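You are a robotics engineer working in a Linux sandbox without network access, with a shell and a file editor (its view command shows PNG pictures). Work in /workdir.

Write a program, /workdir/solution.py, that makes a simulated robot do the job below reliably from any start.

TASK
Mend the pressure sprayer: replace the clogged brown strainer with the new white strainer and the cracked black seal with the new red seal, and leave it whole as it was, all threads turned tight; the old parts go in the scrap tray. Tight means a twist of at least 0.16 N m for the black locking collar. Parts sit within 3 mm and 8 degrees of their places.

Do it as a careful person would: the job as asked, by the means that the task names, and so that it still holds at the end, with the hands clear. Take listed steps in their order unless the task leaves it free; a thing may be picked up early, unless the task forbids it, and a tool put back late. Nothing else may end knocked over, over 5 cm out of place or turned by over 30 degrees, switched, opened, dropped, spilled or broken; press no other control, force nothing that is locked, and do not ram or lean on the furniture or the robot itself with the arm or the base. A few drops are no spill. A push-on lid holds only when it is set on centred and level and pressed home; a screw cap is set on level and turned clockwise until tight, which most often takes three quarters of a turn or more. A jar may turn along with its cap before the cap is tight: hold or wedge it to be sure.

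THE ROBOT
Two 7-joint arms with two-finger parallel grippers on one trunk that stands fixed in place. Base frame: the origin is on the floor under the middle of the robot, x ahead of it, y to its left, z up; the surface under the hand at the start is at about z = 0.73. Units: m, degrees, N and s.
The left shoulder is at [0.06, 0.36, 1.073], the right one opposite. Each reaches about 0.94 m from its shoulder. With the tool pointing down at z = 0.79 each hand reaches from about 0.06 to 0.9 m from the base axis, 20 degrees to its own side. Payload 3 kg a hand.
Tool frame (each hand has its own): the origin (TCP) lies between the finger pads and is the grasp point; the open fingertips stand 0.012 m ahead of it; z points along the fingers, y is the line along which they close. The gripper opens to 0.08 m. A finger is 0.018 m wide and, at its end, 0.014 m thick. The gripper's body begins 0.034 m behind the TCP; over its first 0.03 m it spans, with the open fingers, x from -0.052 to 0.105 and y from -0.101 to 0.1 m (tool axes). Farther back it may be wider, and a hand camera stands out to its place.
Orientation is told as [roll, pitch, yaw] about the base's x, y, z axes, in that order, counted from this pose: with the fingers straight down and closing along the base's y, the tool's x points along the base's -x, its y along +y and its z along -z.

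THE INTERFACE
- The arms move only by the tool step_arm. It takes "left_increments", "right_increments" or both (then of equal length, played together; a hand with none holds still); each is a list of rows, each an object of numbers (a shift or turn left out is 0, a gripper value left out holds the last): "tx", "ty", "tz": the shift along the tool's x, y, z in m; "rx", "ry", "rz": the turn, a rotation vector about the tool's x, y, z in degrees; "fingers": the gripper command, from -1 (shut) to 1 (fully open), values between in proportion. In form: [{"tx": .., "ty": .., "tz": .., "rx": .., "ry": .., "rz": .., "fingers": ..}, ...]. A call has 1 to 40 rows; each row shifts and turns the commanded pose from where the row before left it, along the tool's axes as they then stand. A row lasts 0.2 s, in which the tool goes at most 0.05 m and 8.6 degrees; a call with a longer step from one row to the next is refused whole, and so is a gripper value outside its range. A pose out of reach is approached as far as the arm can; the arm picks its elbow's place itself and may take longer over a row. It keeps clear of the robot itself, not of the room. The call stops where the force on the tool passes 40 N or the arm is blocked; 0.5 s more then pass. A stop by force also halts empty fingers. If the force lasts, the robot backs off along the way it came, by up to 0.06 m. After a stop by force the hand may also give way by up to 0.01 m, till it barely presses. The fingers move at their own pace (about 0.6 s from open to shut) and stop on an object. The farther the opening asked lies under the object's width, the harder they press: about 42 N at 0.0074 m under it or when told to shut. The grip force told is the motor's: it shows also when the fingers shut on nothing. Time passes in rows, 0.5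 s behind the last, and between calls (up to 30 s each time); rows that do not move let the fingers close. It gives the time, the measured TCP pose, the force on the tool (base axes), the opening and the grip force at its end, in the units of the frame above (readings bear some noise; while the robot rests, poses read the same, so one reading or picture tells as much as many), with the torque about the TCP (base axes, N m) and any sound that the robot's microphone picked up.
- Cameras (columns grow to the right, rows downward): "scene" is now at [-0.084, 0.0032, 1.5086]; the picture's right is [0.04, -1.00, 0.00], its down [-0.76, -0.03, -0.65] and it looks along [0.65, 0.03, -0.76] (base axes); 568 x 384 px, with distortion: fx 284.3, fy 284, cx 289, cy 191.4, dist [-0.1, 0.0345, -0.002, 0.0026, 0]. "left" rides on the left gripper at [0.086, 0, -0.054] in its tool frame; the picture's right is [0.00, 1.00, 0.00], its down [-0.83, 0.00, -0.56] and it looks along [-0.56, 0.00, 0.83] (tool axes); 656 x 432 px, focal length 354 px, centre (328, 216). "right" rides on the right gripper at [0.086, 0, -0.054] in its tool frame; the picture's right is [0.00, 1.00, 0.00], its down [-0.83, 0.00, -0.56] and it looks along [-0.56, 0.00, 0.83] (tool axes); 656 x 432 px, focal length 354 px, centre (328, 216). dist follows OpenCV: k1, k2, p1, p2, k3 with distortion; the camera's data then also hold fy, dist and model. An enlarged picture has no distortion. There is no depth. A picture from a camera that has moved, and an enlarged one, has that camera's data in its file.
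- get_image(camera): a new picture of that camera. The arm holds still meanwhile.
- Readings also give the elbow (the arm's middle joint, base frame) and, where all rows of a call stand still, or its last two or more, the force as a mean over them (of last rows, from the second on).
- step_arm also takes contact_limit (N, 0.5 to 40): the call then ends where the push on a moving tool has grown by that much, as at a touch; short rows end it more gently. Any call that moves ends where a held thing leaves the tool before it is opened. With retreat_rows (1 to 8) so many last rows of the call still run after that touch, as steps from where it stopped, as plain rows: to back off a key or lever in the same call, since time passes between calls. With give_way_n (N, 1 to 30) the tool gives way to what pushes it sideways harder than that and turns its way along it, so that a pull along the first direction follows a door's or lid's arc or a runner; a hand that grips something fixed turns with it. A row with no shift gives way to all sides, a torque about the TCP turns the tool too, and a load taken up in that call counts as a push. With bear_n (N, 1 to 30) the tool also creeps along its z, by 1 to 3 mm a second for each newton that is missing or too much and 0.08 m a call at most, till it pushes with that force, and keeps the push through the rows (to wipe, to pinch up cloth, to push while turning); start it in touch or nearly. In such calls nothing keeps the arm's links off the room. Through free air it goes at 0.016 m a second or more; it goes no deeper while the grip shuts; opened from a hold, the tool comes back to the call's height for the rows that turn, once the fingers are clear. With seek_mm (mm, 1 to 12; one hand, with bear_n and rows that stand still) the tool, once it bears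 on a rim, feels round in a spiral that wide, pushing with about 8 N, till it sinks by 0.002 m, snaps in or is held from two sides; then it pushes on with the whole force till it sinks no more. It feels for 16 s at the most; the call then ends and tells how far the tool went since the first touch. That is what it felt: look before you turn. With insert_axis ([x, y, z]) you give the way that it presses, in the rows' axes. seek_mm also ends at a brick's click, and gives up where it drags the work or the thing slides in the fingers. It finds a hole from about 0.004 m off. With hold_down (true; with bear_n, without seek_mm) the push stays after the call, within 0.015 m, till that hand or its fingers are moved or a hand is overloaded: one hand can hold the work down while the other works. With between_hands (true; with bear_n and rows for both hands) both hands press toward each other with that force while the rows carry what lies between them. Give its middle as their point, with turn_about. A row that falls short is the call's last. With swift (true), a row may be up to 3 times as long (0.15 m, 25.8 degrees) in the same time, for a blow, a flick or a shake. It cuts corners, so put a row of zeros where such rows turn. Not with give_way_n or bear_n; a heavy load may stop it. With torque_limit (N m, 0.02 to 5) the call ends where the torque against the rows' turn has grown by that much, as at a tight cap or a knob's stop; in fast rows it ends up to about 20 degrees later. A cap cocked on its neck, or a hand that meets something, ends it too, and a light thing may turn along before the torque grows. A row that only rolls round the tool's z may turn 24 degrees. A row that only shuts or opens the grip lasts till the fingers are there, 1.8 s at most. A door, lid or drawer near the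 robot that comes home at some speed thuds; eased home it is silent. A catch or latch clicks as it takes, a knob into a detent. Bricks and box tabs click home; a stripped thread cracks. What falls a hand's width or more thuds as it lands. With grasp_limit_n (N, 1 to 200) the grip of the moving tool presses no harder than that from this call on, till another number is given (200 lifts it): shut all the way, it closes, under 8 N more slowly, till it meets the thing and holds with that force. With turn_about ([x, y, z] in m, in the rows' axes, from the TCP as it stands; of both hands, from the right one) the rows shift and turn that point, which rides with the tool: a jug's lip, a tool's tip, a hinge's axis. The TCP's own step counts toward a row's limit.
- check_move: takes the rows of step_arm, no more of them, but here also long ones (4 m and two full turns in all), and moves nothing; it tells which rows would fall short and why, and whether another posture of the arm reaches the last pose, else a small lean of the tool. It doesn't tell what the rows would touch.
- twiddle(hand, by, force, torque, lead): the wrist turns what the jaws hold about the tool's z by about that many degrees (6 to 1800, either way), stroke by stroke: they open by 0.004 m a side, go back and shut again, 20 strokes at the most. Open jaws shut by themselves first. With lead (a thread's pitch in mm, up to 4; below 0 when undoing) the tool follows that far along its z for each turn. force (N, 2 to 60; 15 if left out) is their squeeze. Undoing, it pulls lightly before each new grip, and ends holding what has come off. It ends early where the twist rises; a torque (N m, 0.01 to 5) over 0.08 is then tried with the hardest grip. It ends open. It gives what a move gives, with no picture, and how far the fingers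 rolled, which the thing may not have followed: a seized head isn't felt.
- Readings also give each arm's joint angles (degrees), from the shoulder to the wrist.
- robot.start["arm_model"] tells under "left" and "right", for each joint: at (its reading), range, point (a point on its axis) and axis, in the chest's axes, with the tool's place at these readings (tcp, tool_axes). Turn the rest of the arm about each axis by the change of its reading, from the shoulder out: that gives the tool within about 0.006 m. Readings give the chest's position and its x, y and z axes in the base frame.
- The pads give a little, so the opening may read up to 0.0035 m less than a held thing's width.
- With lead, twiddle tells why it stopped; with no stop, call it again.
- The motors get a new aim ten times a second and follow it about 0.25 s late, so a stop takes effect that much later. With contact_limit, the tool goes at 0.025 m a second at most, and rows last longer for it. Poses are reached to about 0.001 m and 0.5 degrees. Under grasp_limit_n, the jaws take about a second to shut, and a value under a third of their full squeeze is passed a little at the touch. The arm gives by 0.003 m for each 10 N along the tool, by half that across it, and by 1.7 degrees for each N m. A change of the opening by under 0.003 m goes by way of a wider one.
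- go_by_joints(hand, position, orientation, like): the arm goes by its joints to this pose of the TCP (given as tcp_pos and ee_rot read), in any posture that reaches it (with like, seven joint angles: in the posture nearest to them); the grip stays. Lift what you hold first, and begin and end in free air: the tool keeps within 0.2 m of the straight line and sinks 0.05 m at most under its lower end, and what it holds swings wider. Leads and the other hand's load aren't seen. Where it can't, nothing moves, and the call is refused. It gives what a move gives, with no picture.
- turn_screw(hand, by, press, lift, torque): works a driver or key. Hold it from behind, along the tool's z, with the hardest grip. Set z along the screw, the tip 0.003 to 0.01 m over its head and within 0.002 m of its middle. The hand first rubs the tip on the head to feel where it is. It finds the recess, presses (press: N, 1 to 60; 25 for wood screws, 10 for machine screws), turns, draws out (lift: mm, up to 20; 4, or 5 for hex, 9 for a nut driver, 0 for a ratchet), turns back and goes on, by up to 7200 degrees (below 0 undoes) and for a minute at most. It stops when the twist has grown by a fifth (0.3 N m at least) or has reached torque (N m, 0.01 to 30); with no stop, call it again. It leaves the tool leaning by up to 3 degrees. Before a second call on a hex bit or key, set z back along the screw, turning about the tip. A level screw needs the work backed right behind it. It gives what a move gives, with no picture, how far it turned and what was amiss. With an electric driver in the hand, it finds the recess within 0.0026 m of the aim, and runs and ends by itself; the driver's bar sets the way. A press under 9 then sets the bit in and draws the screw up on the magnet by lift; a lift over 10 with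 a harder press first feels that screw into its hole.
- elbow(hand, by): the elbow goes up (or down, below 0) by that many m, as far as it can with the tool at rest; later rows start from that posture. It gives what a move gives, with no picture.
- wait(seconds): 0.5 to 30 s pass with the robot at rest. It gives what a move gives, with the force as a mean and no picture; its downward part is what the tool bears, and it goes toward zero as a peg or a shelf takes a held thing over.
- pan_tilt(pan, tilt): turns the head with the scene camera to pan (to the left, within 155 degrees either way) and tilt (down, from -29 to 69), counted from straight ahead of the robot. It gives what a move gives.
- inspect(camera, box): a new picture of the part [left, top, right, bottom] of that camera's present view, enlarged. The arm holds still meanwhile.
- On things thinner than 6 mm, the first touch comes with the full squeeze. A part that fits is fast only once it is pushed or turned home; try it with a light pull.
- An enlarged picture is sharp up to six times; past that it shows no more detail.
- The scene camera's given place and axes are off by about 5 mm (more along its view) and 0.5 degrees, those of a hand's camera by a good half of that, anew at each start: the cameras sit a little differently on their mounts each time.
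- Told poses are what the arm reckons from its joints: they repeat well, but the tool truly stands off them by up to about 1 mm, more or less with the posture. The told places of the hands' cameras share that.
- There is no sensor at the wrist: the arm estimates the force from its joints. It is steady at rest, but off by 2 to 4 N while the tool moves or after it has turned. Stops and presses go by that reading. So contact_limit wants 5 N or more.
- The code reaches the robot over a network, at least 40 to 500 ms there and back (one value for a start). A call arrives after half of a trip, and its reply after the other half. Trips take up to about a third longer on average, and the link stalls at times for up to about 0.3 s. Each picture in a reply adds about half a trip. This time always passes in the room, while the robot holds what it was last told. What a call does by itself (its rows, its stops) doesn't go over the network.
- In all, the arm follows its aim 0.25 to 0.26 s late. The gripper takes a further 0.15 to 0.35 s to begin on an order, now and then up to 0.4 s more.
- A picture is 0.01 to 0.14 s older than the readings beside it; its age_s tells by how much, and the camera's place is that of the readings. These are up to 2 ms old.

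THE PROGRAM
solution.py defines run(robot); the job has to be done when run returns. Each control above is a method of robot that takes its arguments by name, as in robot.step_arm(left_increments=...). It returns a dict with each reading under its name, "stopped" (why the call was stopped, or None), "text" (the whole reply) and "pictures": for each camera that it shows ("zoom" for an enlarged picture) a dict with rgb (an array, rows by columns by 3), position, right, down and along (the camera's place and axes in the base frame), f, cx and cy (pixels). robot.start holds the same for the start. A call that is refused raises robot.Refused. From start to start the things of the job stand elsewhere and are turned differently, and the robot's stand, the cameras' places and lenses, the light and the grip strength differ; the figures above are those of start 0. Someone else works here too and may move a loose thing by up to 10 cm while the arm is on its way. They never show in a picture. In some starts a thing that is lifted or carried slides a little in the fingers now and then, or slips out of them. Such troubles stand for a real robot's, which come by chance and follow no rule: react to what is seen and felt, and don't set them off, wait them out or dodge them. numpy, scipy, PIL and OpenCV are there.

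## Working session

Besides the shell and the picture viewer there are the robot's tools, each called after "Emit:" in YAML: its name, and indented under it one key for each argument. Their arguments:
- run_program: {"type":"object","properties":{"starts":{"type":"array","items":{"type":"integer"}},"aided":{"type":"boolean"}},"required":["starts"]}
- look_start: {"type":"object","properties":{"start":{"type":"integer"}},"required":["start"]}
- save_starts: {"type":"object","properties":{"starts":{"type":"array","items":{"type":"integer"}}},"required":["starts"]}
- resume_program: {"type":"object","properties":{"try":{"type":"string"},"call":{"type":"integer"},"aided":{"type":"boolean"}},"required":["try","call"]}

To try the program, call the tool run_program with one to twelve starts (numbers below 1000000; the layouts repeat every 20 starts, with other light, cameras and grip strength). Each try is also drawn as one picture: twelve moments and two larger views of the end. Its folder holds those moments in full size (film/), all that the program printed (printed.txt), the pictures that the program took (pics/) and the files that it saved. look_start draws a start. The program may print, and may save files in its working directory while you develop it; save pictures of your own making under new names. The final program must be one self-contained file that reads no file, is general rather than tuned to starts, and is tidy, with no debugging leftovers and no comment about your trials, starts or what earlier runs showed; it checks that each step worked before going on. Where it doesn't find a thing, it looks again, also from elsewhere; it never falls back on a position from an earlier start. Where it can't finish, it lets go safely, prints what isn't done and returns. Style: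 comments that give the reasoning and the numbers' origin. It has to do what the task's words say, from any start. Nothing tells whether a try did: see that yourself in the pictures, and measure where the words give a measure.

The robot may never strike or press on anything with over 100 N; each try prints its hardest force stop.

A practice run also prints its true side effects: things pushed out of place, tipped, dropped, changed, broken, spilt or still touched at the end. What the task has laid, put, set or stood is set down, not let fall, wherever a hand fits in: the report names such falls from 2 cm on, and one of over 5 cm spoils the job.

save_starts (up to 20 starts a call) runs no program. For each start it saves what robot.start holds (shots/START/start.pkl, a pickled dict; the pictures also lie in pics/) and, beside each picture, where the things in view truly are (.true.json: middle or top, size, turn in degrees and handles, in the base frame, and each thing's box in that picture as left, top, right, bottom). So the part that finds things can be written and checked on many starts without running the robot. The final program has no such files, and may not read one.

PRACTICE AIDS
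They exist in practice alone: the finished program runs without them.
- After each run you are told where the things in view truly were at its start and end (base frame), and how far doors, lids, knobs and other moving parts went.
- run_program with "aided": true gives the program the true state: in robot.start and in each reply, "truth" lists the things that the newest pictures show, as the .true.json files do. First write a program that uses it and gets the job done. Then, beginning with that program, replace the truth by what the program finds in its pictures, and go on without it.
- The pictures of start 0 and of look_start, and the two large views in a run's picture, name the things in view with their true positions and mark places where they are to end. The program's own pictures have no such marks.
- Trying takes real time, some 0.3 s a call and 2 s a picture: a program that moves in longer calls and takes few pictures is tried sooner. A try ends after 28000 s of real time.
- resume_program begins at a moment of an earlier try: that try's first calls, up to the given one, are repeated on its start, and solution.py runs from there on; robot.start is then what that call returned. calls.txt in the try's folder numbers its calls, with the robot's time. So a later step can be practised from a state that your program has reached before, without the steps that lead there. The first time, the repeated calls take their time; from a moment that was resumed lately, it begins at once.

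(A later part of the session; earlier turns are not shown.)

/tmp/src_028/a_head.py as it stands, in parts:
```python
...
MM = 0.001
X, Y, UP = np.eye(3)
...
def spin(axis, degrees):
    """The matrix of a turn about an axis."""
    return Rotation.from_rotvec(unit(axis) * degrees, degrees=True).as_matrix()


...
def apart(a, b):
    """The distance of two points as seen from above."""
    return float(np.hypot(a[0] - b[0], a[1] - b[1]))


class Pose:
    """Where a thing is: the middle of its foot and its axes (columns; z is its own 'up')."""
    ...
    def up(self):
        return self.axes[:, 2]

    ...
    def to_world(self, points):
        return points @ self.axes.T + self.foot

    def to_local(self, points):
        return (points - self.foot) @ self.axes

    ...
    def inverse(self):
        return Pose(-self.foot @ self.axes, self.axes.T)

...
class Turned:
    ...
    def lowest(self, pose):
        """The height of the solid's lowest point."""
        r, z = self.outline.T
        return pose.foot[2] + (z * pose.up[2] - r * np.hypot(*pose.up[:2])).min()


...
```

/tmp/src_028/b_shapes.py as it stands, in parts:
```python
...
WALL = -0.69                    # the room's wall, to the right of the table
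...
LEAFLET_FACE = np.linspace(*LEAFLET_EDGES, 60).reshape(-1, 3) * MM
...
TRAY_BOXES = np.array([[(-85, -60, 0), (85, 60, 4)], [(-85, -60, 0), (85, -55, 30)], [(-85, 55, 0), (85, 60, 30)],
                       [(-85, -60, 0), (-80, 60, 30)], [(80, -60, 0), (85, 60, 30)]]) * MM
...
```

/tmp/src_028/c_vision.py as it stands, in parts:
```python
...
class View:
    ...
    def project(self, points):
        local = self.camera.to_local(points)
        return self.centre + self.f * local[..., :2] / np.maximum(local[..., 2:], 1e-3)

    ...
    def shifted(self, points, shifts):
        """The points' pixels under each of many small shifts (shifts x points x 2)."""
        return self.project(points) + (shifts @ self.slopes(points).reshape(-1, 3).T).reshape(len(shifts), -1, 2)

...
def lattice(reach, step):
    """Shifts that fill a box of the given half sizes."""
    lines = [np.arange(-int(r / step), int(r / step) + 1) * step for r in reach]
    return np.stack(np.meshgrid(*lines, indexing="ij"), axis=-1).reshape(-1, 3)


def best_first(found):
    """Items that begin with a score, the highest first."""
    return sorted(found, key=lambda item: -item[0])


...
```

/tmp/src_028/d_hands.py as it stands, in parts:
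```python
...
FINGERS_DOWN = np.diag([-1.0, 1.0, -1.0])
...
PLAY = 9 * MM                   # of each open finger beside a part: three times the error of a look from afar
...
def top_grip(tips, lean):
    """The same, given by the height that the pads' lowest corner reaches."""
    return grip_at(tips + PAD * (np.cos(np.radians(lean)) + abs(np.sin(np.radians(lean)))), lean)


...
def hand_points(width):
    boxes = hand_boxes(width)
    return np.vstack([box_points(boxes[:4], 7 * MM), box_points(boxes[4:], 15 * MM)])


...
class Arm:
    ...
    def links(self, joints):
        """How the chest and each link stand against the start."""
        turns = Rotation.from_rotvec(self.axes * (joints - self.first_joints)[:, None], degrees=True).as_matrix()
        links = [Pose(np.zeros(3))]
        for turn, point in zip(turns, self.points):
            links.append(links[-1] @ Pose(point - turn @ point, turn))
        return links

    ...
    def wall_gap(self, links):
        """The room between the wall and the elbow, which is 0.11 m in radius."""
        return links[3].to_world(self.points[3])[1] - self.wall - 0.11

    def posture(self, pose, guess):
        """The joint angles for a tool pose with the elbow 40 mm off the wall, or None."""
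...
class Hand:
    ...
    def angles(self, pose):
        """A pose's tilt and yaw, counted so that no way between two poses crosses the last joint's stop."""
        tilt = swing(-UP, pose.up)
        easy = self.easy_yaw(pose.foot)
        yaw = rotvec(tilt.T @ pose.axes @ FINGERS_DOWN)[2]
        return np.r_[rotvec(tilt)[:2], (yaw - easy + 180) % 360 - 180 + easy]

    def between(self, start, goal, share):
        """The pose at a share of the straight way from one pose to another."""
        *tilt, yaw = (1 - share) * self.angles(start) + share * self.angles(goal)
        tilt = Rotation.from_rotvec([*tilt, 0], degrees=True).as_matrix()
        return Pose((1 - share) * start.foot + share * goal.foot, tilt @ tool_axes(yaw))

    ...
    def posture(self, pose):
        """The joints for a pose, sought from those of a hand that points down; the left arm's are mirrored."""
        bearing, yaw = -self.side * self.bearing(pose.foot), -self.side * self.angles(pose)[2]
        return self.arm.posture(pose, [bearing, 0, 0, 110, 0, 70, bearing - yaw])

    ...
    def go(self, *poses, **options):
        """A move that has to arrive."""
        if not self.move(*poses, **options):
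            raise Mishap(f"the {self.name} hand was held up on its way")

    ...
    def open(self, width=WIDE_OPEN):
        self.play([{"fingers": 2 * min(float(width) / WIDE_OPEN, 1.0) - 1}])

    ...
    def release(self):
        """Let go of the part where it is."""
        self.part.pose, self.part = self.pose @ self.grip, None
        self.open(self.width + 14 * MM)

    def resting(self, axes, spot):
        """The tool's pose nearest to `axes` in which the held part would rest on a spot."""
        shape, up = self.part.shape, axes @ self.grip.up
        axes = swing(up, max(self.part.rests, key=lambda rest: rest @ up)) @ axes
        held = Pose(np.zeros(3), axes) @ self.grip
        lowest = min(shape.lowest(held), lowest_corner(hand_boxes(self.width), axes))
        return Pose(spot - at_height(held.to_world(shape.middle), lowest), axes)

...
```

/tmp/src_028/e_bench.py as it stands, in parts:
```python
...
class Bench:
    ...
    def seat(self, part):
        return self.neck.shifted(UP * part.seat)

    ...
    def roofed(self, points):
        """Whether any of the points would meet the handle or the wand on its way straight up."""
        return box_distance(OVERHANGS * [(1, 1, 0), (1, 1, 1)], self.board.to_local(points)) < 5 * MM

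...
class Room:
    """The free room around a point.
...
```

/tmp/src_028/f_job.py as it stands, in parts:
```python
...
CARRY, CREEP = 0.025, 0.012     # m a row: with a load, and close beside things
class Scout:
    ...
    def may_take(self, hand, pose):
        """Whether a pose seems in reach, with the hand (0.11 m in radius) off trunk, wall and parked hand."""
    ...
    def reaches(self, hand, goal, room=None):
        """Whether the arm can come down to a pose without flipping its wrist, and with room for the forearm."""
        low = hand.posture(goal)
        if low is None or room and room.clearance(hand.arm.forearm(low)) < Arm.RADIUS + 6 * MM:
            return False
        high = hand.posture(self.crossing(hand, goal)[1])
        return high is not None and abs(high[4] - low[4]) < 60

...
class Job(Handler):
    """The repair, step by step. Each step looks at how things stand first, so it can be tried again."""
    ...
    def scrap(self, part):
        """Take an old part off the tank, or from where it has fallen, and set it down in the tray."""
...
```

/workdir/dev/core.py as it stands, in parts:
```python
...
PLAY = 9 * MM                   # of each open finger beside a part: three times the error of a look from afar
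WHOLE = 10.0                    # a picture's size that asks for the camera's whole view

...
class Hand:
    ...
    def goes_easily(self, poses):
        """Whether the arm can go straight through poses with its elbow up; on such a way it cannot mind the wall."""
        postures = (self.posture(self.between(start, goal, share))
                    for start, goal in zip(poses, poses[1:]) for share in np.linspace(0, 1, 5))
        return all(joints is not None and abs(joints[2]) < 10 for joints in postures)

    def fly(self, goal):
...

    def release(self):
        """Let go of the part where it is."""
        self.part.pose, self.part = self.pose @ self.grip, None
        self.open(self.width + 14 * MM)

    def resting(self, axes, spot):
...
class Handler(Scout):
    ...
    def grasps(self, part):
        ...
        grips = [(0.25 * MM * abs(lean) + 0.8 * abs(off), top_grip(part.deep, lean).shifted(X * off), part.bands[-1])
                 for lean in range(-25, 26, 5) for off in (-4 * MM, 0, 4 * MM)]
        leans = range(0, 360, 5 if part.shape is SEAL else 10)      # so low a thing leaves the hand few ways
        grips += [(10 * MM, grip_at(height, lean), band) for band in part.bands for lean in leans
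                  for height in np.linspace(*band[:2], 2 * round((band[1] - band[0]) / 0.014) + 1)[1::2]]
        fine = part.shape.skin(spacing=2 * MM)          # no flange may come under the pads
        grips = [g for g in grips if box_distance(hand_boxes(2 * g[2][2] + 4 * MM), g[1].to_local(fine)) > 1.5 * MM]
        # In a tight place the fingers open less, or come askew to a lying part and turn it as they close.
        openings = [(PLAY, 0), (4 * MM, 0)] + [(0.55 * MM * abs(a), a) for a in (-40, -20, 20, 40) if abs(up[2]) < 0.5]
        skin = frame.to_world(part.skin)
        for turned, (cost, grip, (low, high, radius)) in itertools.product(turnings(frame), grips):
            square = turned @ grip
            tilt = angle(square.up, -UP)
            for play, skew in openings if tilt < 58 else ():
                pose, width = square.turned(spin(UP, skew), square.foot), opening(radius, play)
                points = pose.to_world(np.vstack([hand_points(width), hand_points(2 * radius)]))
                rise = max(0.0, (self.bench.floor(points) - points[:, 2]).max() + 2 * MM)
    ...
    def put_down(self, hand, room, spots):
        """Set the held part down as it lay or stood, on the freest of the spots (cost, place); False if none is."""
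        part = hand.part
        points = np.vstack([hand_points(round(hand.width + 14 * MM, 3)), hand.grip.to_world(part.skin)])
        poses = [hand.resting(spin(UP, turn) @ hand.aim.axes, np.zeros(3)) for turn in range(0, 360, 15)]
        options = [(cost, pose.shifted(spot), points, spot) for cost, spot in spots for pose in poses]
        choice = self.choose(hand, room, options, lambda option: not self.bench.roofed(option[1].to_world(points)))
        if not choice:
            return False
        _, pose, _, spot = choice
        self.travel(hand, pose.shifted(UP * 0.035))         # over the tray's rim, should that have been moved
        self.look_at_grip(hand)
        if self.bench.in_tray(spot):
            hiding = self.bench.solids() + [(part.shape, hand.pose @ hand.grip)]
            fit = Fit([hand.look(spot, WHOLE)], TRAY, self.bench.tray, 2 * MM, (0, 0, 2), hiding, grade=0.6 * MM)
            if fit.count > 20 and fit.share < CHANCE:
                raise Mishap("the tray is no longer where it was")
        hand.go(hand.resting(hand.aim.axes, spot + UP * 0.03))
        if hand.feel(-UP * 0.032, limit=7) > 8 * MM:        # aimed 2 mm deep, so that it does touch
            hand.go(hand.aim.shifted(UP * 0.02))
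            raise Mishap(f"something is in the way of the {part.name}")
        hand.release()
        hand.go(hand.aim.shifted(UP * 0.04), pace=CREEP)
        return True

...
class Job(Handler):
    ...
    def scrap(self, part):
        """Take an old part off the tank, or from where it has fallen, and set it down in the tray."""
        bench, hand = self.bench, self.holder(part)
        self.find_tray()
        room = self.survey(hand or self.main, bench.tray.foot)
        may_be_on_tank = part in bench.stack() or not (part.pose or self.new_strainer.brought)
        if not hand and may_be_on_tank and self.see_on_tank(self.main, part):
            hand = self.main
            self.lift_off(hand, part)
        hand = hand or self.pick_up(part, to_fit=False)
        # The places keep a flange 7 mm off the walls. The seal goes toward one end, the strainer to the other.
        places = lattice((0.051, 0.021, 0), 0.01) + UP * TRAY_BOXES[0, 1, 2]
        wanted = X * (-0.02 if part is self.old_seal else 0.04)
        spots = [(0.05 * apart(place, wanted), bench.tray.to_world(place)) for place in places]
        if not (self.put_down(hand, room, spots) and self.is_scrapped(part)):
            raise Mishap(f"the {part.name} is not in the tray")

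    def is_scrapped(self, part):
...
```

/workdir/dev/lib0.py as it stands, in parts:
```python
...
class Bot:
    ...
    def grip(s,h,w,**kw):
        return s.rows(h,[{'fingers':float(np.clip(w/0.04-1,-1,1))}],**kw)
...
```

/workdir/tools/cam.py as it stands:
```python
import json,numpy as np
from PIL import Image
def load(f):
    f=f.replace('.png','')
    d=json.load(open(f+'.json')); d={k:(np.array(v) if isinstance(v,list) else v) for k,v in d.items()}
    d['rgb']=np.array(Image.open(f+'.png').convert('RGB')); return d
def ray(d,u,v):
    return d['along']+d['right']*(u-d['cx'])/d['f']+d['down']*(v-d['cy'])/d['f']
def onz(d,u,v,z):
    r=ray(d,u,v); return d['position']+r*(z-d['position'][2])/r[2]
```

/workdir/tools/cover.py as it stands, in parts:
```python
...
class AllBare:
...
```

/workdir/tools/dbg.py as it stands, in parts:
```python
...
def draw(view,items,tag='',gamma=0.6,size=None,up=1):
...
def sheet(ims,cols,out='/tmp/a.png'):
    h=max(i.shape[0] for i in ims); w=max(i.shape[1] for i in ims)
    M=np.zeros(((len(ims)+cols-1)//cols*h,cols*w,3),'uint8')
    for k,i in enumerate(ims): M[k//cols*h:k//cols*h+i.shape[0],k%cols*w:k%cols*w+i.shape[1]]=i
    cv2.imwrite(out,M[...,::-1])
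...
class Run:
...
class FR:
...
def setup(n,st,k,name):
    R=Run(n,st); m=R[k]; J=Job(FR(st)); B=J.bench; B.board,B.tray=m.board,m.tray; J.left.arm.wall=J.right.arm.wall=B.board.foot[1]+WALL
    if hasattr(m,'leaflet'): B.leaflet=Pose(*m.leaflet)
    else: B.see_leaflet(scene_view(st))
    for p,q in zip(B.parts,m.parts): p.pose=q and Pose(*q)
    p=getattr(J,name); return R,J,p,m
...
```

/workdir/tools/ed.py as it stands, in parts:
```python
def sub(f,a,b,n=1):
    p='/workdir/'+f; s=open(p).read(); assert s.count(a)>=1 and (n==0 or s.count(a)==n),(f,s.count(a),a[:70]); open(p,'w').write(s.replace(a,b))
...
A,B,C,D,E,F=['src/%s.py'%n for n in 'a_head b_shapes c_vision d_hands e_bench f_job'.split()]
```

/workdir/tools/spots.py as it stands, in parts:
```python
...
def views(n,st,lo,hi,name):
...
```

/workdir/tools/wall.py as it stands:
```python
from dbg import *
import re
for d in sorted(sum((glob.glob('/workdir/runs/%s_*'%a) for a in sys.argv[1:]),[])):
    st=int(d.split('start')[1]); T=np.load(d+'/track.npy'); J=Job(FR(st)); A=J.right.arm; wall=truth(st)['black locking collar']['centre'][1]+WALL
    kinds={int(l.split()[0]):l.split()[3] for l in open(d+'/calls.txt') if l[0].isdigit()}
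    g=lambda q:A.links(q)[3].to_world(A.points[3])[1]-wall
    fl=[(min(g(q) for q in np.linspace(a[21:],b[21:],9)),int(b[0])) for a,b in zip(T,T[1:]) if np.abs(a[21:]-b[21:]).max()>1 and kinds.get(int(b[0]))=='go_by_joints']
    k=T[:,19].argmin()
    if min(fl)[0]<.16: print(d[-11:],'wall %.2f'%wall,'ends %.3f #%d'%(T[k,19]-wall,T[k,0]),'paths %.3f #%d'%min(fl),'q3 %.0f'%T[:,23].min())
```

View /workdir/runs/028_start111/film.png

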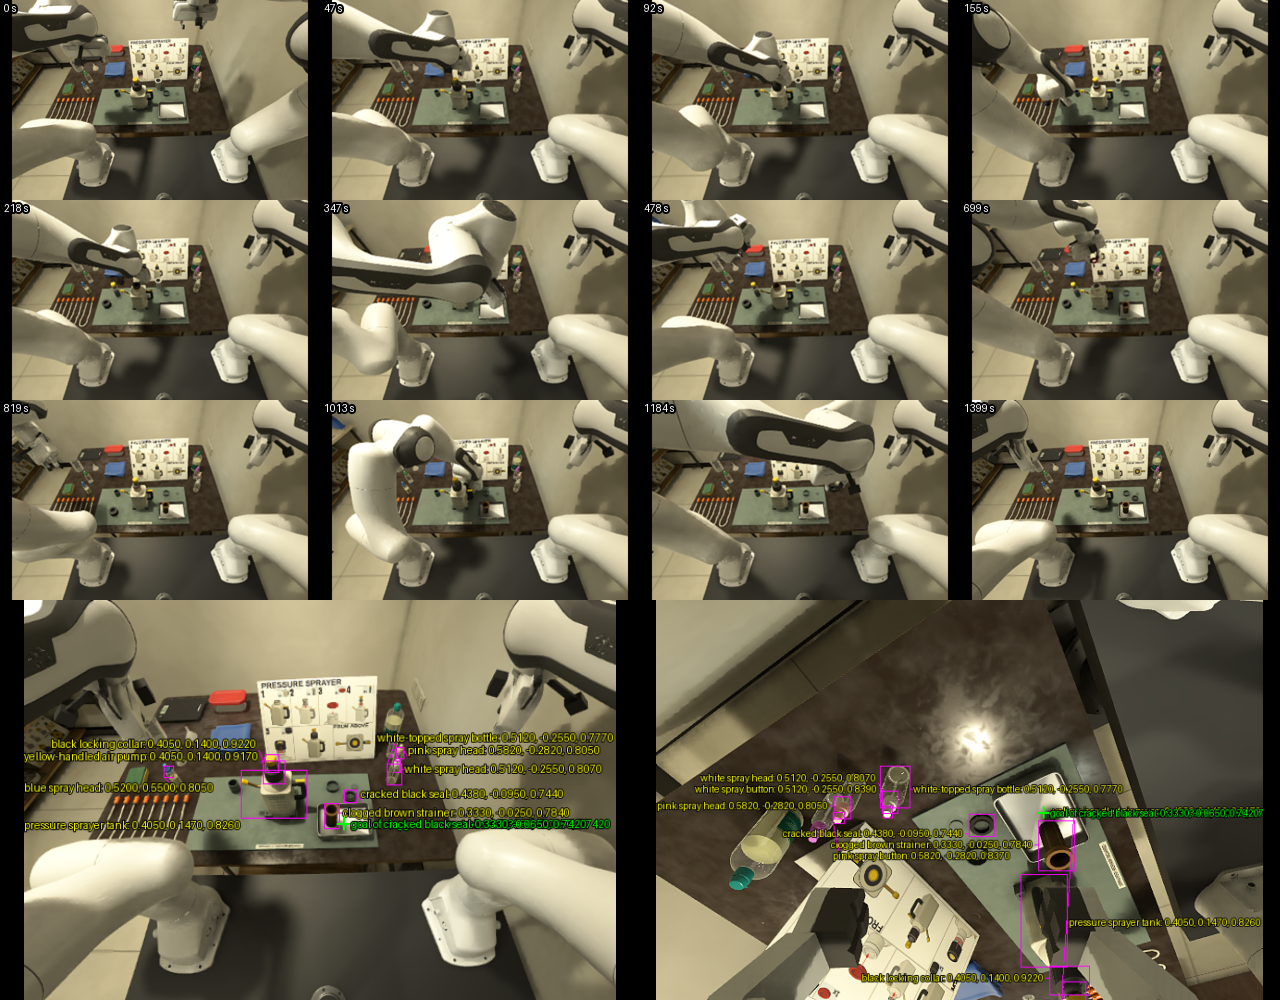

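```bash
cd /workdir && cat tools/ring.py tools/dbg.py && ./py tools/wall.py 028 && for s in 100 101 103 108 110; do echo == $s; grep -E '!!!|rec .*take ' runs/028_start$s/log.txt | cut -c1-150 | grep -A1 '!!!' | grep -v '^--'; done
```

```text
from cover import *
def one(a):
    flip,x,y=a
    J=Job(FR(3)); B=J.bench; B.board=Pose([.505,.14,.738]); B.tray=Pose(B.board.foot+[-.072,-.205,0],spin(UP,90)); J.right.arm.wall=.14+WALL; J.setbacks=1
    B.leaflet_face=lambda v:Pose(B.board.foot+[.215,-.08,-.008]).to_world(LEAFLET_FACE)
    J.collar.pose=Pose(B.board.foot+[-.05,.235,0]); J.pump.pose=B.stand; p=J.old_seal; ax=p.attitudes[flip]
    m=B.board.foot+np.array([x,y,0])*MM; m[2]=B.floor(m); pose=Pose(-ax@p.shape.middle,ax); pose=pose.shifted(m-UP*p.shape.lowest(pose)); P=pose.to_world(p.skin)
    if box_distance(FIXTURES,B.board.to_local(P))<=0 or box_distance(TRAY_BOXES[1:],B.tray.to_local(P))<=0: return '.'
    p.pose=pose
    try: h,g,*r=J.plan_grasp(p,Room(B,[AllBare()],m,p),False); return str(int(angle(g.up,-UP)+1)//10)
    except Mishap: return 'X'
xs,ys=eval(sys.argv[1])
with Pool(2) as pool: R=[pool.map(one,[(f,x,y) for y in ys for x in xs]) for f in eval(sys.argv[2])]
for i,y in enumerate(ys): print('%4d'%y,*[''.join(r[i*len(xs):(i+1)*len(xs)]) for r in R],sep='   ')
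import sys; sys.path.insert(0,'/workdir/dev'); sys.path.insert(0,'/workdir/tools')
from core import *
import pickle,json,glob,time
from cam import load
np.set_printoptions(precision=2,suppress=True,linewidth=170)
def draw(view,items,tag='',gamma=0.6,size=None,up=1):
    im=(255*(view.rgb/255)**gamma).astype('uint8').copy()
    if up!=1: im=cv2.resize(im,None,fx=up,fy=up,interpolation=cv2.INTER_CUBIC)
    for k,it in enumerate(items):
        for p in view.outline(*it)[1]:
            cv2.circle(im,tuple(np.int32(((p+.5)*up-.5)*16)),16,[(0,255,0),(255,0,255),(0,255,255),(255,255,0)][k%4],-1,cv2.LINE_AA,4)
    if size: im=cv2.resize(im,size,interpolation=cv2.INTER_AREA)
    cv2.putText(im,tag,(4,14),0,0.45,(255,255,0))
    return im
def sheet(ims,cols,out='/tmp/a.png'):
    h=max(i.shape[0] for i in ims); w=max(i.shape[1] for i in ims)
    M=np.zeros(((len(ims)+cols-1)//cols*h,cols*w,3),'uint8')
    for k,i in enumerate(ims): M[k//cols*h:k//cols*h+i.shape[0],k%cols*w:k%cols*w+i.shape[1]]=i
    cv2.imwrite(out,M[...,::-1])
def ringres(shape,obs,reach=1*MM):
    """per outline corner / side: dr,dz (mm) that the pictures ask for. obs=[(view,pose,others)]"""
    acc={}
    for view,pose,others in obs:
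        P,px,n=view.outline(shape,pose,others)
        if not len(P): continue
        m,c=view.nearest_edges(px,n,reach*view.scale(P[0]))
        L=pose.to_local(P); r=np.hypot(L[:,0],L[:,1]); out=unit(L*[1,1,0])@pose.axes.T
        J=np.einsum('ni,nij->nj',n,view.slopes(P))/view.scale(P[0]); m=m/view.scale(P[0])/MM
        for i in range(len(P)):
            d=np.hypot(*(shape.outline-[r[i],L[i,2]]).T); k=d.argmin()
            key=('ring',int(k),*np.round(shape.outline[k]/MM,1).tolist()) if d[k]<1e-6 else ('side',0,float(round(r[i]/MM,1)),0)
            acc.setdefault(key,[]).append((J[i]@out[i],J[i]@pose.up,m[i],c[i]))
    for key in sorted(acc):
        a=np.array(acc[key]); x=np.zeros(2)
        for it in range(8):
            e=a[:,2]-a[:,:2]@x; w=a[:,3]/(1+(e/0.25)**2)**2
            x=np.linalg.solve(a[:,:2].T@(a[:,:2]*w[:,None])+np.eye(2)*.3,a[:,:2].T@(w*a[:,2]))
        print(key,'n',len(a),'dr,dz',x,'found %.2f'%np.mean((a[:,3]>.4)&(abs(e)<.3)))
def truth(s):
    T={}
    for f in glob.glob(f'/workdir/shots/{s%20}/pics/*.true.json'):
        d=json.load(open(f))
        for v in d.values():
            if isinstance(v,list):
                for t in v:
                    if isinstance(t,dict): T[t['name']]=t
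    return T
import core
class Run:
    def __init__(s,n,st):
        s.d='/workdir/runs/%03d_start%d'%(n,st); s.R=pickle.load(open(s.d+'/rec.pkl','rb'))
        s.pics=sorted((f[:-4] for f in glob.glob(s.d+'/pics/*.png') if '/000_' not in f),key=lambda f:int(f.split('/')[-1].split('_')[0]))
    def view(s,v): return View(load(s.pics[v['seq']]),Pose(*v['cam']),[(Pose(*a),b,c) for a,b,c in v['blinds']],v['green'])
    def __getitem__(s,k):
        r=dict(s.R[k]); r['views']=[s.view(v) for v in r.get('views',[])]
        if 'shape' in r: r['shape']=getattr(core,r['shape']); r['others']=[(getattr(core,a),Pose(*p)) for a,p in r['others']]
        for k in ('pose','guess','first','board','tray'):
            if r.get(k) is not None: r[k]=Pose(*r[k])
        return type('R',(),r)
    def show(s,ks,cols=3,size=(420,277)):
        sheet([draw(v,[(r.shape,r.pose,r.others)] if hasattr(r,'shape') else [],'r%d'%k,size=size) for k in ks for r in [s[k]] for v in (r.views if r.who=='room' else r.views[-1:])],cols)
def roomimg(tops,corner,pts=None,up=4):
    im=cv2.applyColorMap(np.uint8(np.clip(np.float32(tops),0,.26)/.26*255),cv2.COLORMAP_TURBO)[...,::-1]; im=np.ascontiguousarray(cv2.resize(im,None,fx=up,fy=up,interpolation=0))
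    if pts is not None:
        for p in ((pts-corner)[:,:2]/.005+.5)*up: cv2.circle(im,(int(p[1]),int(p[0])),0,(255,255,255),-1)
    return np.ascontiguousarray(im[::-1,::-1])
class FR:
    Refused=Exception
    def __init__(s,n): s.start=pickle.load(open(f'/workdir/shots/{n%20}/start.pkl','rb'))
def scene_view(s):
    p=dict(FR(s).start['pictures']['scene'])
    K=np.array([[p.get('fx',p['f']),0,p['cx']-.5],[0,p.get('fy',p['f']),p['cy']-.5],[0,0,1]]); K2=K.copy(); K2[1,1]=K2[0,0]
    p['rgb']=cv2.undistort(p['rgb'],K,np.array(p['dist']),None,K2); return View(p)
def setup(n,st,k,name):
    R=Run(n,st); m=R[k]; J=Job(FR(st)); B=J.bench; B.board,B.tray=m.board,m.tray; J.left.arm.wall=J.right.arm.wall=B.board.foot[1]+WALL
    if hasattr(m,'leaflet'): B.leaflet=Pose(*m.leaflet)
    else: B.see_leaflet(scene_view(st))
    for p,q in zip(B.parts,m.parts): p.pose=q and Pose(*q)
    p=getattr(J,name); return R,J,p,m
def limits(J,p,room,n=8):
    N=J.bench.board.foot; out=[]
    for c,pose,pts,rad,w in J.grasps(p):
        P=pose.to_world(pts); d=ndimage.map_coordinates(room.distance,((P-room.corner)/room.CELL).T,order=1,mode='nearest')
        out.append((d.min(),c,pose,pts[d.argmin()],P[d.argmin()],w))
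    for d,c,pose,a,b,w in best_first(out)[:n]:
        def why(h):
            q=h.posture(pose) if J.may_take(h,pose) else None
            return 'x' if q is None else 'f%.0f%s'%((room.clearance(h.arm.forearm(q))-Arm.RADIUS)/MM,'+' if J.reaches(h,pose,room) else '-')
        print('%.1f cost %.1f'%(d/MM,c/MM),J.left.angles(pose).round(),'pt',(a/MM).round(),'world',((b-N)/MM).round(),[why(h) for h in (J.left,J.right)],J.way_out(room,p,pose,w))
28_start101 wall -0.60 ends 0.148 #217 paths 0.149 #220 q3 -10
28_start102 wall -0.55 ends 0.141 #257 paths 0.141 #257 q3 -9
28_start103 wall -0.55 ends 0.159 #275 paths 0.159 #275 q3 -6
28_start107 wall -0.55 ends 0.168 #246 paths 0.155 #247 q3 -6
28_start109 wall -0.55 ends 0.150 #253 paths 0.150 #253 q3 -6
28_start110 wall -0.55 ends 0.158 #260 paths 0.158 #260 q3 -7
28_start111 wall -0.55 ends 0.107 #948 paths 0.108 #950 q3 -12
== 100
#155 238s !!! Mishap the old seal slipped out of the fingers
#229 351s    rec r65 take old seal OK 0.90 sc 0.59 0.43 tint 0.98 [130.2 114.7 -175.6] tilt 0.17 
#317 474s !!! Mishap the new strainer slipped out of the fingers
#363 545s    rec r105 take new strainer NO 0.20 sc 0.13 0.25 tint 0.09 [104.9 -122.5 -105.0] tilt 168.83 
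#363 545s !!! Mishap the new strainer is no longer where it was
#411 624s    rec r116 take new strainer OK 0.84 sc 0.63 0.45 tint 0.82 [103.3 -51.9 -175.5] tilt 0.64 
#506 764s !!! Mishap the pump slipped out of the fingers
#545 822s    rec r164 take pump OK 0.79 sc 0.60 0.40 tint 0.85 [74.4 175.6 -176.3] tilt 0.57 
#590 889s !!! Mishap the collar slipped out of the fingers
#644 964s    rec r202 take collar OK 0.69 sc 0.59 0.41 tint 0.91 [-23.5 137.1 -147.3] tilt 89.34 
#650 973s !!! Mishap the collar slipped out of the fingers
#705 1047s    rec r221 take collar OK 0.71 sc 0.52 0.62 tint 0.92 [-23.4 130.8 -177.5] tilt 3.51 
== 101
#155 226s !!! Mishap the old seal slipped out of the fingers
#233 339s    rec r53 take old seal OK 0.94 sc 0.69 0.41 tint 0.97 [-66.4 -204.2 -171.8] tilt 0.27 
#406 588s !!! Mishap the pump slipped out of the fingers
#445 643s    rec r126 take pump OK 0.70 sc 0.59 0.30 tint 0.92 [76.2 172.7 -176.7] tilt 0.61 
== 103
#99 168s !!! Mishap the collar slipped out of the fingers
#291 457s    rec r87 take new strainer OK 0.89 sc 0.73 0.36 tint 0.86 [42.6 -247.2 -175.7] tilt 0.56 
== 108
#352 534s !!! Mishap the collar slipped out of the fingers
#406 612s    rec r138 take collar OK 0.94 sc 0.73 0.36 tint 0.93 [-50.3 235.0 -176.6] tilt 0.19 
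== 110
#282 417s !!! Mishap the new seal slipped out of the fingers
#341 500s    rec r113 take new seal OK 0.97 sc 0.75 0.37 tint 0.98 [105.0 -302.4 -175.6] tilt 0.84 
```

```bash
cd /workdir && sed -n 378,402p runs/028_start111/log.txt | cut -c1-260; python3 - <<'EOF'
import numpy as np
np.set_printoptions(precision=3,suppress=True,linewidth=200)
T=np.load('/workdir/runs/028_start111/track.npy')
for r in T[(T[:,0]>=912)&(T[:,0]<=952)]:
    print(int(r[0]),int(r[1]),r[15:18],r[18:21],r[21:].round())
EOF
```

```text
#914 1312s !!! Mishap the old seal is not in the tray
#914 1312s check_tray
#914 1312s scrap old seal
#914 1312s find_tray
#918 1322s    fit r245 see_tray TRAY 0.98 [-72.0 -205.4 -176.0] tilt 0.00
#947 1362s    fit r246 leaflet_face LEAFLET 0.83 [213.5 -136.8 -183.6] tilt 0.00
#947 1362s put_down right
#947 1362s    choose r247 right NONE
#947 1362s !!! Mishap the old seal is not in the tray
#947 1362s check_tray
#947 1362s scrap old seal
#947 1362s find_tray
#948 1367s      > step_arm the right forearm leant on something, up to 26 N | stopped in row 14 (right hand): the arm was blocked
#948 1367s !!! Mishap the right hand was held up on its way
#948 1367s clear_hands
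#949 1369s      > step_arm the right forearm leant on something, up to 14 N
#950 1371s      > go_by_joints the right forearm leant on something, up to 12 N
#959 1382s    fit r248 leaflet_face LEAFLET 1.00 [214.3 -135.6 -183.9] tilt 0.00
#959 1382s put_down right
#959 1382s    choose r249 right cost 1.60 clear 15.29 [-0.0 0.1 17.9] [32.9 -235.5 13.8]
#963 1388s    grip r250 old seal 0.84 [-2.0 0.1 7.4] was [0.2 0.0 1.8] lean [-1.0 -0.0] 
#965 1391s      > step_arm stopped in row 6 (right hand): the held thing left the tool
#966 1392s !!! Mishap the old seal slipped out of the fingers
#966 1392s clear_hands
#970 1399s end cpu 123.46 []
912 1308 [ 0.433 -0.07   0.752] [ 0.236 -0.229  1.315] [  36.   27.    1.  140.   -1.   13. -148.]
913 1310 [ 0.433 -0.07   0.752] [ 0.235 -0.229  1.316] [  36.   27.    1.  140.   -1.   13. -148.]
914 1311 [ 0.433 -0.069  0.797] [ 0.209 -0.25   1.342] [  35.   20.    2.  142.   -1.   19. -148.]
915 1317 [ 0.331 -0.37   1.164] [-0.147 -0.352  1.326] [ -2. -54.   0. 149.   0.  85. -62.]
916 1321 [ 0.331 -0.369  1.164] [-0.147 -0.352  1.325] [ -2. -54.   0. 150.   0.  84. -62.]
917 1322 [ 0.331 -0.369  1.164] [-0.147 -0.352  1.325] [ -2. -54.   0. 150.   0.  84. -62.]
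919 1325 [ 0.331 -0.369  1.164] [-0.147 -0.352  1.325] [ -2. -54.   0. 150.   0.  84. -62.]
920 1328 [ 0.286 -0.025  1.101] [ 0.069 -0.34   1.399] [ 58. -11.   2. 124.  -8.  91.   4.]
921 1329 [ 0.286 -0.025  1.101] [ 0.069 -0.34   1.399] [ 58. -11.   2. 124.  -8.  91.   4.]
923 1331 [ 0.394 -0.087  1.1  ] [ 0.106 -0.327  1.395] [ 49.  -5.  -9. 117.  -1.  94. -23.]
924 1332 [ 0.394 -0.087  1.1  ] [ 0.106 -0.327  1.395] [ 49.  -5.  -9. 117.  -1.  94. -23.]
926 1334 [0.337 0.03  1.093] [ 0.092 -0.289  1.39 ] [ 60.  -1.   5. 117. -27.  87. -66.]
927 1335 [0.337 0.031 1.093] [ 0.092 -0.288  1.39 ] [ 60.  -1.   5. 116. -27.  87. -65.]
929 1338 [0.292 0.12  1.116] [ 0.078 -0.292  1.392] [  63.   -2.   10.  116.  -29.   73. -133.]
930 1339 [0.292 0.119 1.116] [ 0.078 -0.292  1.392] [  63.   -2.   10.  116.  -29.   73. -133.]
932 1344 [0.22  0.051 1.108] [ 0.086 -0.279  1.388] [ 66.   0.   6. 110.  -8. 101.  34.]
933 1345 [0.22  0.051 1.108] [ 0.086 -0.279  1.388] [ 66.   0.   6. 110.  -8. 101.  35.]
935 1348 [0.307 0.133 1.164] [ 0.091 -0.297  1.392] [ 63.  -2.   1. 107.  -0.  75. -45.]
936 1351 [ 0.217 -0.135  1.123] [-0.168 -0.396  1.305] [ 19. -57.  29. 151.  18.  87. -11.]
937 1352 [ 0.217 -0.135  1.123] [-0.168 -0.397  1.304] [ 19. -57.  29. 151.  18.  87. -11.]
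939 1354 [ 0.367 -0.241  1.121] [-0.018 -0.38   1.389] [ 14. -29.  -0. 138.  11.  90. -38.]
940 1355 [ 0.367 -0.241  1.121] [-0.018 -0.38   1.389] [ 14. -29.  -0. 138.  11.  90. -38.]
942 1357 [ 0.524 -0.123  1.111] [ 0.22  -0.286  1.348] [ 22.  18.   7.  87.  -2. 110. -54.]
943 1358 [ 0.524 -0.123  1.111] [ 0.22  -0.287  1.348] [ 22.  18.   7.  87.  -2. 110. -54.]
945 1361 [0.472 0.064 1.116] [ 0.174 -0.215  1.342] [  51.   20.    2.   84.  -20.   98. -102.]
946 1362 [0.472 0.063 1.116] [ 0.174 -0.215  1.342] [  51.   20.    2.   84.  -20.   98. -102.]
948 1366 [ 0.38  -0.222  1.146] [-0.029 -0.443  1.376] [ 38. -36.  -8. 141. -13.  80. -58.]
949 1368 [ 0.379 -0.222  1.146] [-0.029 -0.443  1.376] [ 38. -36.  -8. 141. -13.  80. -58.]
950 1371 [ 0.486 -0.012  1.164] [ 0.115 -0.316  1.392] [ 41.  -2.  -2. 107.  -0.  75. -45.]
951 1373 [ 0.288 -0.049  1.096] [ 0.055 -0.362  1.4  ] [ 62. -15.   2. 131. -21.  88. -17.]
952 1374 [ 0.288 -0.048  1.097] [ 0.055 -0.363  1.4  ] [ 62. -15.   2. 131. -21.  88. -17.]
```

```bash
cd /workdir && cat > /tmp/p1.py <<'EOF'
from dbg import *
def trial(k,hand,grip,axes,extra,rise):
    R,J,p,m=setup(28,111,k,'old_seal'); B=J.bench; h=getattr(J,hand)
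    room=Room(B,m.views,B.tray.foot)
    h.part,h.grip,h.width,h.held_width=p,grip,.0446,.0446; h.aim=Pose([.5,0,1],axes)
    for ex in extra:
      for ri in rise:
        places = lattice((0.051, 0.021, 0), 0.01) + UP * TRAY_BOXES[0, 1, 2]
        spots=[(0,B.tray.to_world(x)) for x in places]
        points = np.vstack([hand_points(round(h.width + ex * MM, 3)), h.grip.to_world(p.skin)])
        poses = [h.resting(spin(UP, turn) @ h.aim.axes, np.zeros(3)) for turn in range(0, 360, 15)]
        out=[]
        for c,s in spots:
            for pose in poses:
                q=pose.shifted(s+UP*ri*MM); P=q.to_world(points)
                d=ndimage.map_coordinates(room.distance,((P-room.corner)/room.CELL).T,order=1,mode='nearest')
                out.append((d.min(),q,points[d.argmin()],P[d.argmin()],s))
        print(k,hand,'extra',ex,'rise',ri,'n>2mm',sum(o[0]>2*MM for o in out))
        for d,q,a,b,s in best_first(out)[:3]:
            print('   %.1f'%(d/MM),h.angles(q).round(),(B.tray.to_local(s)/MM).round(),'pt',(a/MM).round(),'w',((b-B.board.foot)/MM).round(),J.may_take(h,q),J.reaches(h,q,room),B.roofed(q.to_world(points)))
g=top_grip(2*MM,20); trial(214,'left',g.inverse(),g.axes,(14,8),(0,10))
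g=top_grip(2*MM,-20); trial(214,'left',g.inverse(),g.axes,(14,8),(0,10))
trial(244,'right',Pose([0,0,.0018]),FINGERS_DOWN,(14,8),(0,10))
EOF
./py /tmp/p1.py
```

```text
214 left extra 14 rise 0 n>2mm 2
   3.1 [  14.  -14. -135.] [-20.  -0.   4.] pt [-11. -54. -12.] w [-122. -198.   28.] True True False
   3.1 [ 14.  14. -45.] [-20.  -0.   4.] pt [-11.  54. -12.] w [ -23. -198.   28.] True True False
   2.0 [  10.  -17. -150.] [-20.  10.   4.] pt [-11. -54. -12.] w [-123. -186.   28.] True True False
214 left extra 14 rise 10 n>2mm 4
   4.4 [  14.  -14. -135.] [-20.  -0.   4.] pt [ 64. -15. -40.] w [ -51. -182.   90.] True True False
   4.4 [ 14.  14. -45.] [-20.  -0.   4.] pt [ 64.  15. -40.] w [ -94. -182.   90.] True True False
   3.8 [ 10.  17. -30.] [-20. -10.   4.] pt [10. 44. 12.] w [ -51. -182.   22.] True True False
214 left extra 8 rise 0 n>2mm 4
   4.4 [  14.  -14. -135.] [-20.  -0.   4.] pt [ 64. -15. -40.] w [ -51. -182.   80.] True True False
   4.4 [ 14.  14. -45.] [-20.  -0.   4.] pt [ 64.  15. -40.] w [ -94. -182.   80.] True True False
   3.2 [  10.  -17. -150.] [-20.  10.   4.] pt [-11. -52. -17.] w [-123. -189.   33.] True True False
214 left extra 8 rise 10 n>2mm 10
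   4.4 [  14.  -14. -135.] [-20.  -0.   4.] pt [ 64. -15. -40.] w [ -51. -182.   90.] True True False
   4.4 [ 14.  14. -45.] [-20.  -0.   4.] pt [ 64.  15. -40.] w [ -94. -182.   90.] True True False
   4.0 [  10.  -17. -150.] [-20.  10.   4.] pt [ 10. -40.  12.] w [ -92. -184.   22.] True True False
214 left extra 14 rise 0 n>2mm 0
   2.0 [ 10. -17.  30.] [-20.  10.   4.] pt [ 11.  54. -12.] w [-123. -186.   28.] True True False
   2.0 [  10.   17. -210.] [-20. -10.   4.] pt [ 11. -54. -12.] w [ -22. -186.   28.] True True False
   0.1 [  5. -19.  15.] [-20.  20.   4.] pt [-23.  58. -34.] w [ -99. -167.   60.] True True False
214 left extra 14 rise 10 n>2mm 4
   5.3 [ 14. -14.  45.] [-20.  -0.   4.] pt [11. 54. -6.] w [-121. -196.   32.] False False False
   5.2 [  14.   14. -225.] [-20.  -0.   4.] pt [ 11. -54.  -6.] w [ -25. -196.   32.] True True False
   3.8 [  10.   17. -210.] [-20. -10.   4.] pt [-10. -44.  12.] w [ -51. -182.   22.] True True False
214 left extra 8 rise 0 n>2mm 2
   3.2 [ 10. -17.  30.] [-20.  10.   4.] pt [ 11.  52. -17.] w [-123. -189.   33.] True True False
   3.2 [  10.   17. -210.] [-20. -10.   4.] pt [ 11. -52. -17.] w [ -22. -189.   33.] True True False
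   1.0 [  20.   -0. -270.] [-20.  -0.   4.] pt [  6. -52.  -6.] w [ -21. -234.   24.] False True False
214 left extra 8 rise 10 n>2mm 19
   5.6 [ 14. -14.  45.] [-20.  -0.   4.] pt [-52.  22. -52.] w [ -67. -189.   97.] False False False
   5.6 [  14.   14. -225.] [-20.  -0.   4.] pt [-52. -22. -52.] w [ -78. -189.   97.] True True False
   4.0 [ 10. -17.  30.] [-20.  10.   4.] pt [-10.  40.  12.] w [ -92. -184.   22.] True True False
244 right extra 14 rise 0 n>2mm 0
   -0.3 [  0.   0. 120.] [-40.  -0.   4.] pt [-11.  54. -12.] w [-126. -262.   29.] True True False
   -0.3 [  0.   0. -60.] [-40.  -0.   4.] pt [ 11. -54.  -6.] w [-126. -262.   24.] False True False
   -0.3 [ 0.  0. 60.] [-40.  -0.   4.] pt [ 11.  54. -12.] w [-126. -227.   29.] True True False
244 right extra 14 rise 10 n>2mm 1
   2.6 [  0.   0. -60.] [-40.  -0.   4.] pt [ 11. -54.  -6.] w [-126. -262.   34.] False True False
   1.6 [ 0.  0. 90.] [-40.  -0.   4.] pt [-6. 54. -6.] w [-128. -239.   34.] True True False
   1.6 [ 0.  0. 90.] [-50.  -0.   4.] pt [ 0. 54. -6.] w [-128. -254.   34.] True True False
244 right extra 8 rise 0 n>2mm 1
   2.2 [  0.   0. -60.] [-40.  -0.   4.] pt [-11. -52. -12.] w [-112. -280.   29.] False True False
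   1.5 [  0.   0. 120.] [-40.  -0.   4.] pt [-52. -22. -64.] w [ -80. -188.   81.] True True False
   1.5 [ 0.  0. 60.] [-40.  -0.   4.] pt [-52.  22. -64.] w [ -66. -188.   81.] True True False
244 right extra 8 rise 10 n>2mm 5
   3.2 [ 0.  0. 90.] [-40.  -0.   4.] pt [-6. 52. -6.] w [-125. -239.   34.] True True False
   3.2 [ 0.  0. 90.] [-50.  -0.   4.] pt [-11.  52.  -6.] w [-125. -243.   34.] True True False
   2.6 [ 0.  0. 75.] [-50.  -0.   4.] pt [11. 52. -6.] w [-126. -252.   34.] True True False
```

```bash
cd /workdir/tools && cat ed.py && python3 - <<'EOF'
from ed import *
sub(D,'''        """Whether the arm can go straight through poses with its elbow up; on such a way it cannot mind the wall."""
        postures = (self.posture(self.between(start, goal, share))
                    for start, goal in zip(poses, poses[1:]) for share in np.linspace(0, 1, 5))
        return all(joints is not None and abs(joints[2]) < 10 for joints in postures)
''','''        """Whether the arm can go straight through poses. Its elbow may then stray by 50 mm, so it needs more room."""
        postures = (self.posture(self.between(start, goal, share))
                    for start, goal in zip(poses, poses[1:]) for share in np.linspace(0, 1, 5))
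        return all(joints is not None and abs(joints[2]) < 10 and self.arm.wall_gap(self.arm.links(joints)) > 0.07
                   for joints in postures)
''')
sub(D,'''    def release(self):
        """Let go of the part where it is."""
        self.part.pose, self.part = self.pose @ self.grip, None
        self.open(self.width + 14 * MM)
''','''    def release(self, play=7 * MM):
        """Let go of the part where it is."""
        self.part.pose, self.part = self.pose @ self.grip, None
        self.open(self.width + 2 * play)
''')
sub(D,'''WHOLE = 10.0 ''','''LEAST_PLAY = 4 * MM             # in tight places
WHOLE = 10.0 ''')
sub(F,'''openings = [(PLAY, 0), (4 * MM, 0)] + [(0.55 * MM * abs(a), a) for a in (-40, -20, 20, 40) if abs(up[2]) < 0.5]''',
'''openings = [(PLAY, 0), (LEAST_PLAY, 0)]
        openings += [(0.55 * MM * abs(skew), skew) for skew in (-40, -20, 20, 40) if abs(up[2]) < 0.5]''')
sub(F,'''hand_points(round(hand.width + 14 * MM, 3))''','''hand_points(round(hand.width + 2 * LEAST_PLAY, 3))''')
sub(F,'''        hand.release()
        hand.go(hand.aim.shifted(UP * 0.04), pace=CREEP)''','''        hand.release(LEAST_PLAY)
        hand.go(hand.aim.shifted(UP * 0.04), pace=CREEP)''')
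sub(F,'''        spots = [(0.05 * apart(place, wanted), bench.tray.to_world(place)) for place in places]
''','''        spots = [(0.05 * apart(place, wanted), bench.tray.to_world(place)) for place in places]
        # Only if the fingers fit in nowhere do they stop short, with their thick halves over the rim.
        spots += [(cost + 0.02, spot + UP * 0.014) for cost, spot in spots]
''')
EOF
cd /workdir && sed -n 1,30p tools/cover.py && cat > /tmp/p2.py <<'EOF'
from cover import *
def one(a):
    N,hand,lean,flip,sx,sy=a
    J=Job(FR(3)); B=J.bench; B.board=Pose([*N,.738]); B.tray=Pose(B.board.foot+[-.072,-.205,0],spin(UP,90)); J.right.arm.wall=N[1]+WALL; J.setbacks=1
    B.leaflet_face=lambda v:Pose(B.board.foot+[.215,-.08,-.008]).to_world(LEAFLET_FACE)
    for p in J.order: p.pose=B.seat(p)
    J.old_strainer.pose=Pose(B.tray.to_world(np.array([sx,sy,.004])))
    h=getattr(J,hand); p=J.old_seal; g=top_grip(2*MM,lean)
    grip=g.inverse() if not flip else g.inverse()@Pose(UP*.012,spin(X,180))
    h.part,h.grip,h.width,h.held_width=p,grip,.0446,.0446; h.aim=Pose([.5,0,1],g.axes)
    room=Room(B,[AllBare()],B.tray.foot+[.001,.002,0])
    J.find_tray=lambda:None; J.survey=lambda *a:room
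    class Done(Exception): pass
    def tr(hh,pose): raise Done(pose)
    J.travel=tr
    try: J.scrap(p)
    except Done as d: z=p.shape.lowest(d.args[0]@h.grip)-.035-.742; return 'o' if z<.008 else 'r'
    except Mishap: return 'X'
if __name__=='__main__':
  with Pool(2) as pool:
    for N in ((.405,.14),(.505,.09),(.605,.14),(.405,.04)):
      for hand in ('left','right'):
        print(N,hand,*[''.join(pool.map(one,[(N,hand,l,0,sx,sy) for l in (-45,-25,-15,0,15,25,45)])) for sx,sy in ((.04,0),(.05,0),(.05,.02),(.05,-.02))],flush=True)
EOF
time ./py /tmp/p2.py
```

```text
def sub(f,a,b,n=1):
    p='/workdir/'+f; s=open(p).read(); assert s.count(a)>=1 and (n==0 or s.count(a)==n),(f,s.count(a),a[:70]); open(p,'w').write(s.replace(a,b))
def cut(f,a,b,new):
    p='/workdir/'+f; s=open(p).read(); i=s.index(a); j=s.index(b,i+1) if b else len(s); open(p,'w').write(s[:i]+new+s[j:])
A,B,C,D,E,F=['src/%s.py'%n for n in 'a_head b_shapes c_vision d_hands e_bench f_job'.split()]
import os; os.environ['OMP_NUM_THREADS']=os.environ['OPENBLAS_NUM_THREADS']='1'
from dbg import *
from multiprocessing import Pool
cv2.setNumThreads(1)
class AllBare:
    def bare(s): return np.ones((4,4),'float32')
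    def sees(s,p): return np.ones(len(p),bool)
    def project(s,p): return np.ones((len(p),2))
SB=int(sys.argv[1]) if len(sys.argv)>1 and __name__=='__main__' else 0
def case(name,lying,seed):
    rng=np.random.default_rng(seed)
    J=Job(FR(3)); B=J.bench; B.board=Pose([.505,.14,.738]); B.tray=Pose(B.board.foot+[-.072,-.205,0],spin(UP,90)); J.right.arm.wall=.14+WALL; J.setbacks=SB
    B.leaflet_face=lambda v:Pose(B.board.foot+[.215,-.08,-.008]).to_world(LEAFLET_FACE)
    if name!='collar': J.collar.pose=Pose(B.board.foot+[-.05,.235,0])
    if name not in('collar','pump'): J.pump.pose=B.stand
    p=getattr(J,name)
    while 1:
        ax=p.attitudes[int(rng.integers(2,38)) if lying else int(rng.integers(2))]
        m=B.board.foot+[rng.uniform(-.13,.13),rng.uniform(-.22,.22),0]; m[2]=B.floor(m); pose=Pose(-ax@p.shape.middle,ax); pose=pose.shifted(m-UP*p.shape.lowest(pose)); P=pose.to_world(p.skin)
        if box_distance(np.vstack([FIXTURES,OVERHANGS]),B.board.to_local(P))>0 and np.hypot(*(P-B.stand.foot)[:,:2].T).min()>.018 and box_distance(TRAY_BOXES[1:],B.tray.to_local(P))>0 and (name=='collar' or np.hypot(*(P-J.collar.pose.foot)[:,:2].T).min()>.029): break
    p.pose=pose; return J,p,Room(B,[AllBare()],m,p),P
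def one(a):
    J,p,room,P=case(*a); B=J.bench; t0=time.time()
    try: h,g,*r=J.plan_grasp(p,room,False); ok=1
    except Mishap: ok=0
    return ok,P-B.board.foot,time.time()-t0
if __name__=='__main__':
  ims=[]
  with Pool(4) as pool:
    for name,lying in (('new_seal',0),('collar',0),('collar',1),('new_strainer',1),('pump',1)):
(0.405, 0.14) left rrrroor rooroor rooooor rooooor
(0.405, 0.14) right rrrroor rooroor rooooor rroooor
(0.505, 0.09) left rrrroor rooroor rooooor rooooor
(0.505, 0.09) right rrrroor rooroor rooooor rroooor
(0.605, 0.14) left rrrroor rooroor rooooor rooooor
(0.605, 0.14) right rrrroor rooroor rooooor rooooor
(0.405, 0.04) left rrrroor rooroor rooooor rooooor
(0.405, 0.04) right rrrXoor rooXoor rooooor rrrXror
real	1m34.345s
user	2m44.579s
sys	0m2.720s
```

```bash
cd /workdir && grep -n -A3 'hand_over' runs/028_start107/log.txt | cut -c1-200 | head; ./py - <<'EOF'
from dbg import *
R=Run(28,107)
k=[i for i,r in enumerate(R.R) if r['who']=='recognise' and len(r['views'][0]['blinds'])>4][0]
v=R[k].views[0]
im=draw(v,[],up=2)
for pose,lo,hi in v.blinds[4:8]:
    C=np.array(list(itertools.product(*zip(lo,hi))))
    P=(v.project(pose.to_world(C))+.5)*2-.5
    for i in range(8):
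        for j in range(i):
            if bin(i^j).count('1')==1: cv2.line(im,tuple(np.int32(P[i])),tuple(np.int32(P[j])),(0,255,0),1,cv2.LINE_AA)
sheet([im],1)
print(v.blinds[4][0].to_local(v.camera.foot)/MM)
EOF
```

```text
133:#233 366s hand_over right
134:#241 382s    rec r85 hand_over new strainer OK 0.90 sc 0.65 tint 0.86 [-38.5 -158.2 182.6] tilt 89.76 
135-#243 385s    feel 30.00 left -0.17 off [0.7 0.1 0.7] F [1.6 0.3 0.9]
136-#244 387s    shut left True 45.20
137-#247 392s lower_into left
[178.7  -76.03  21.45]
```

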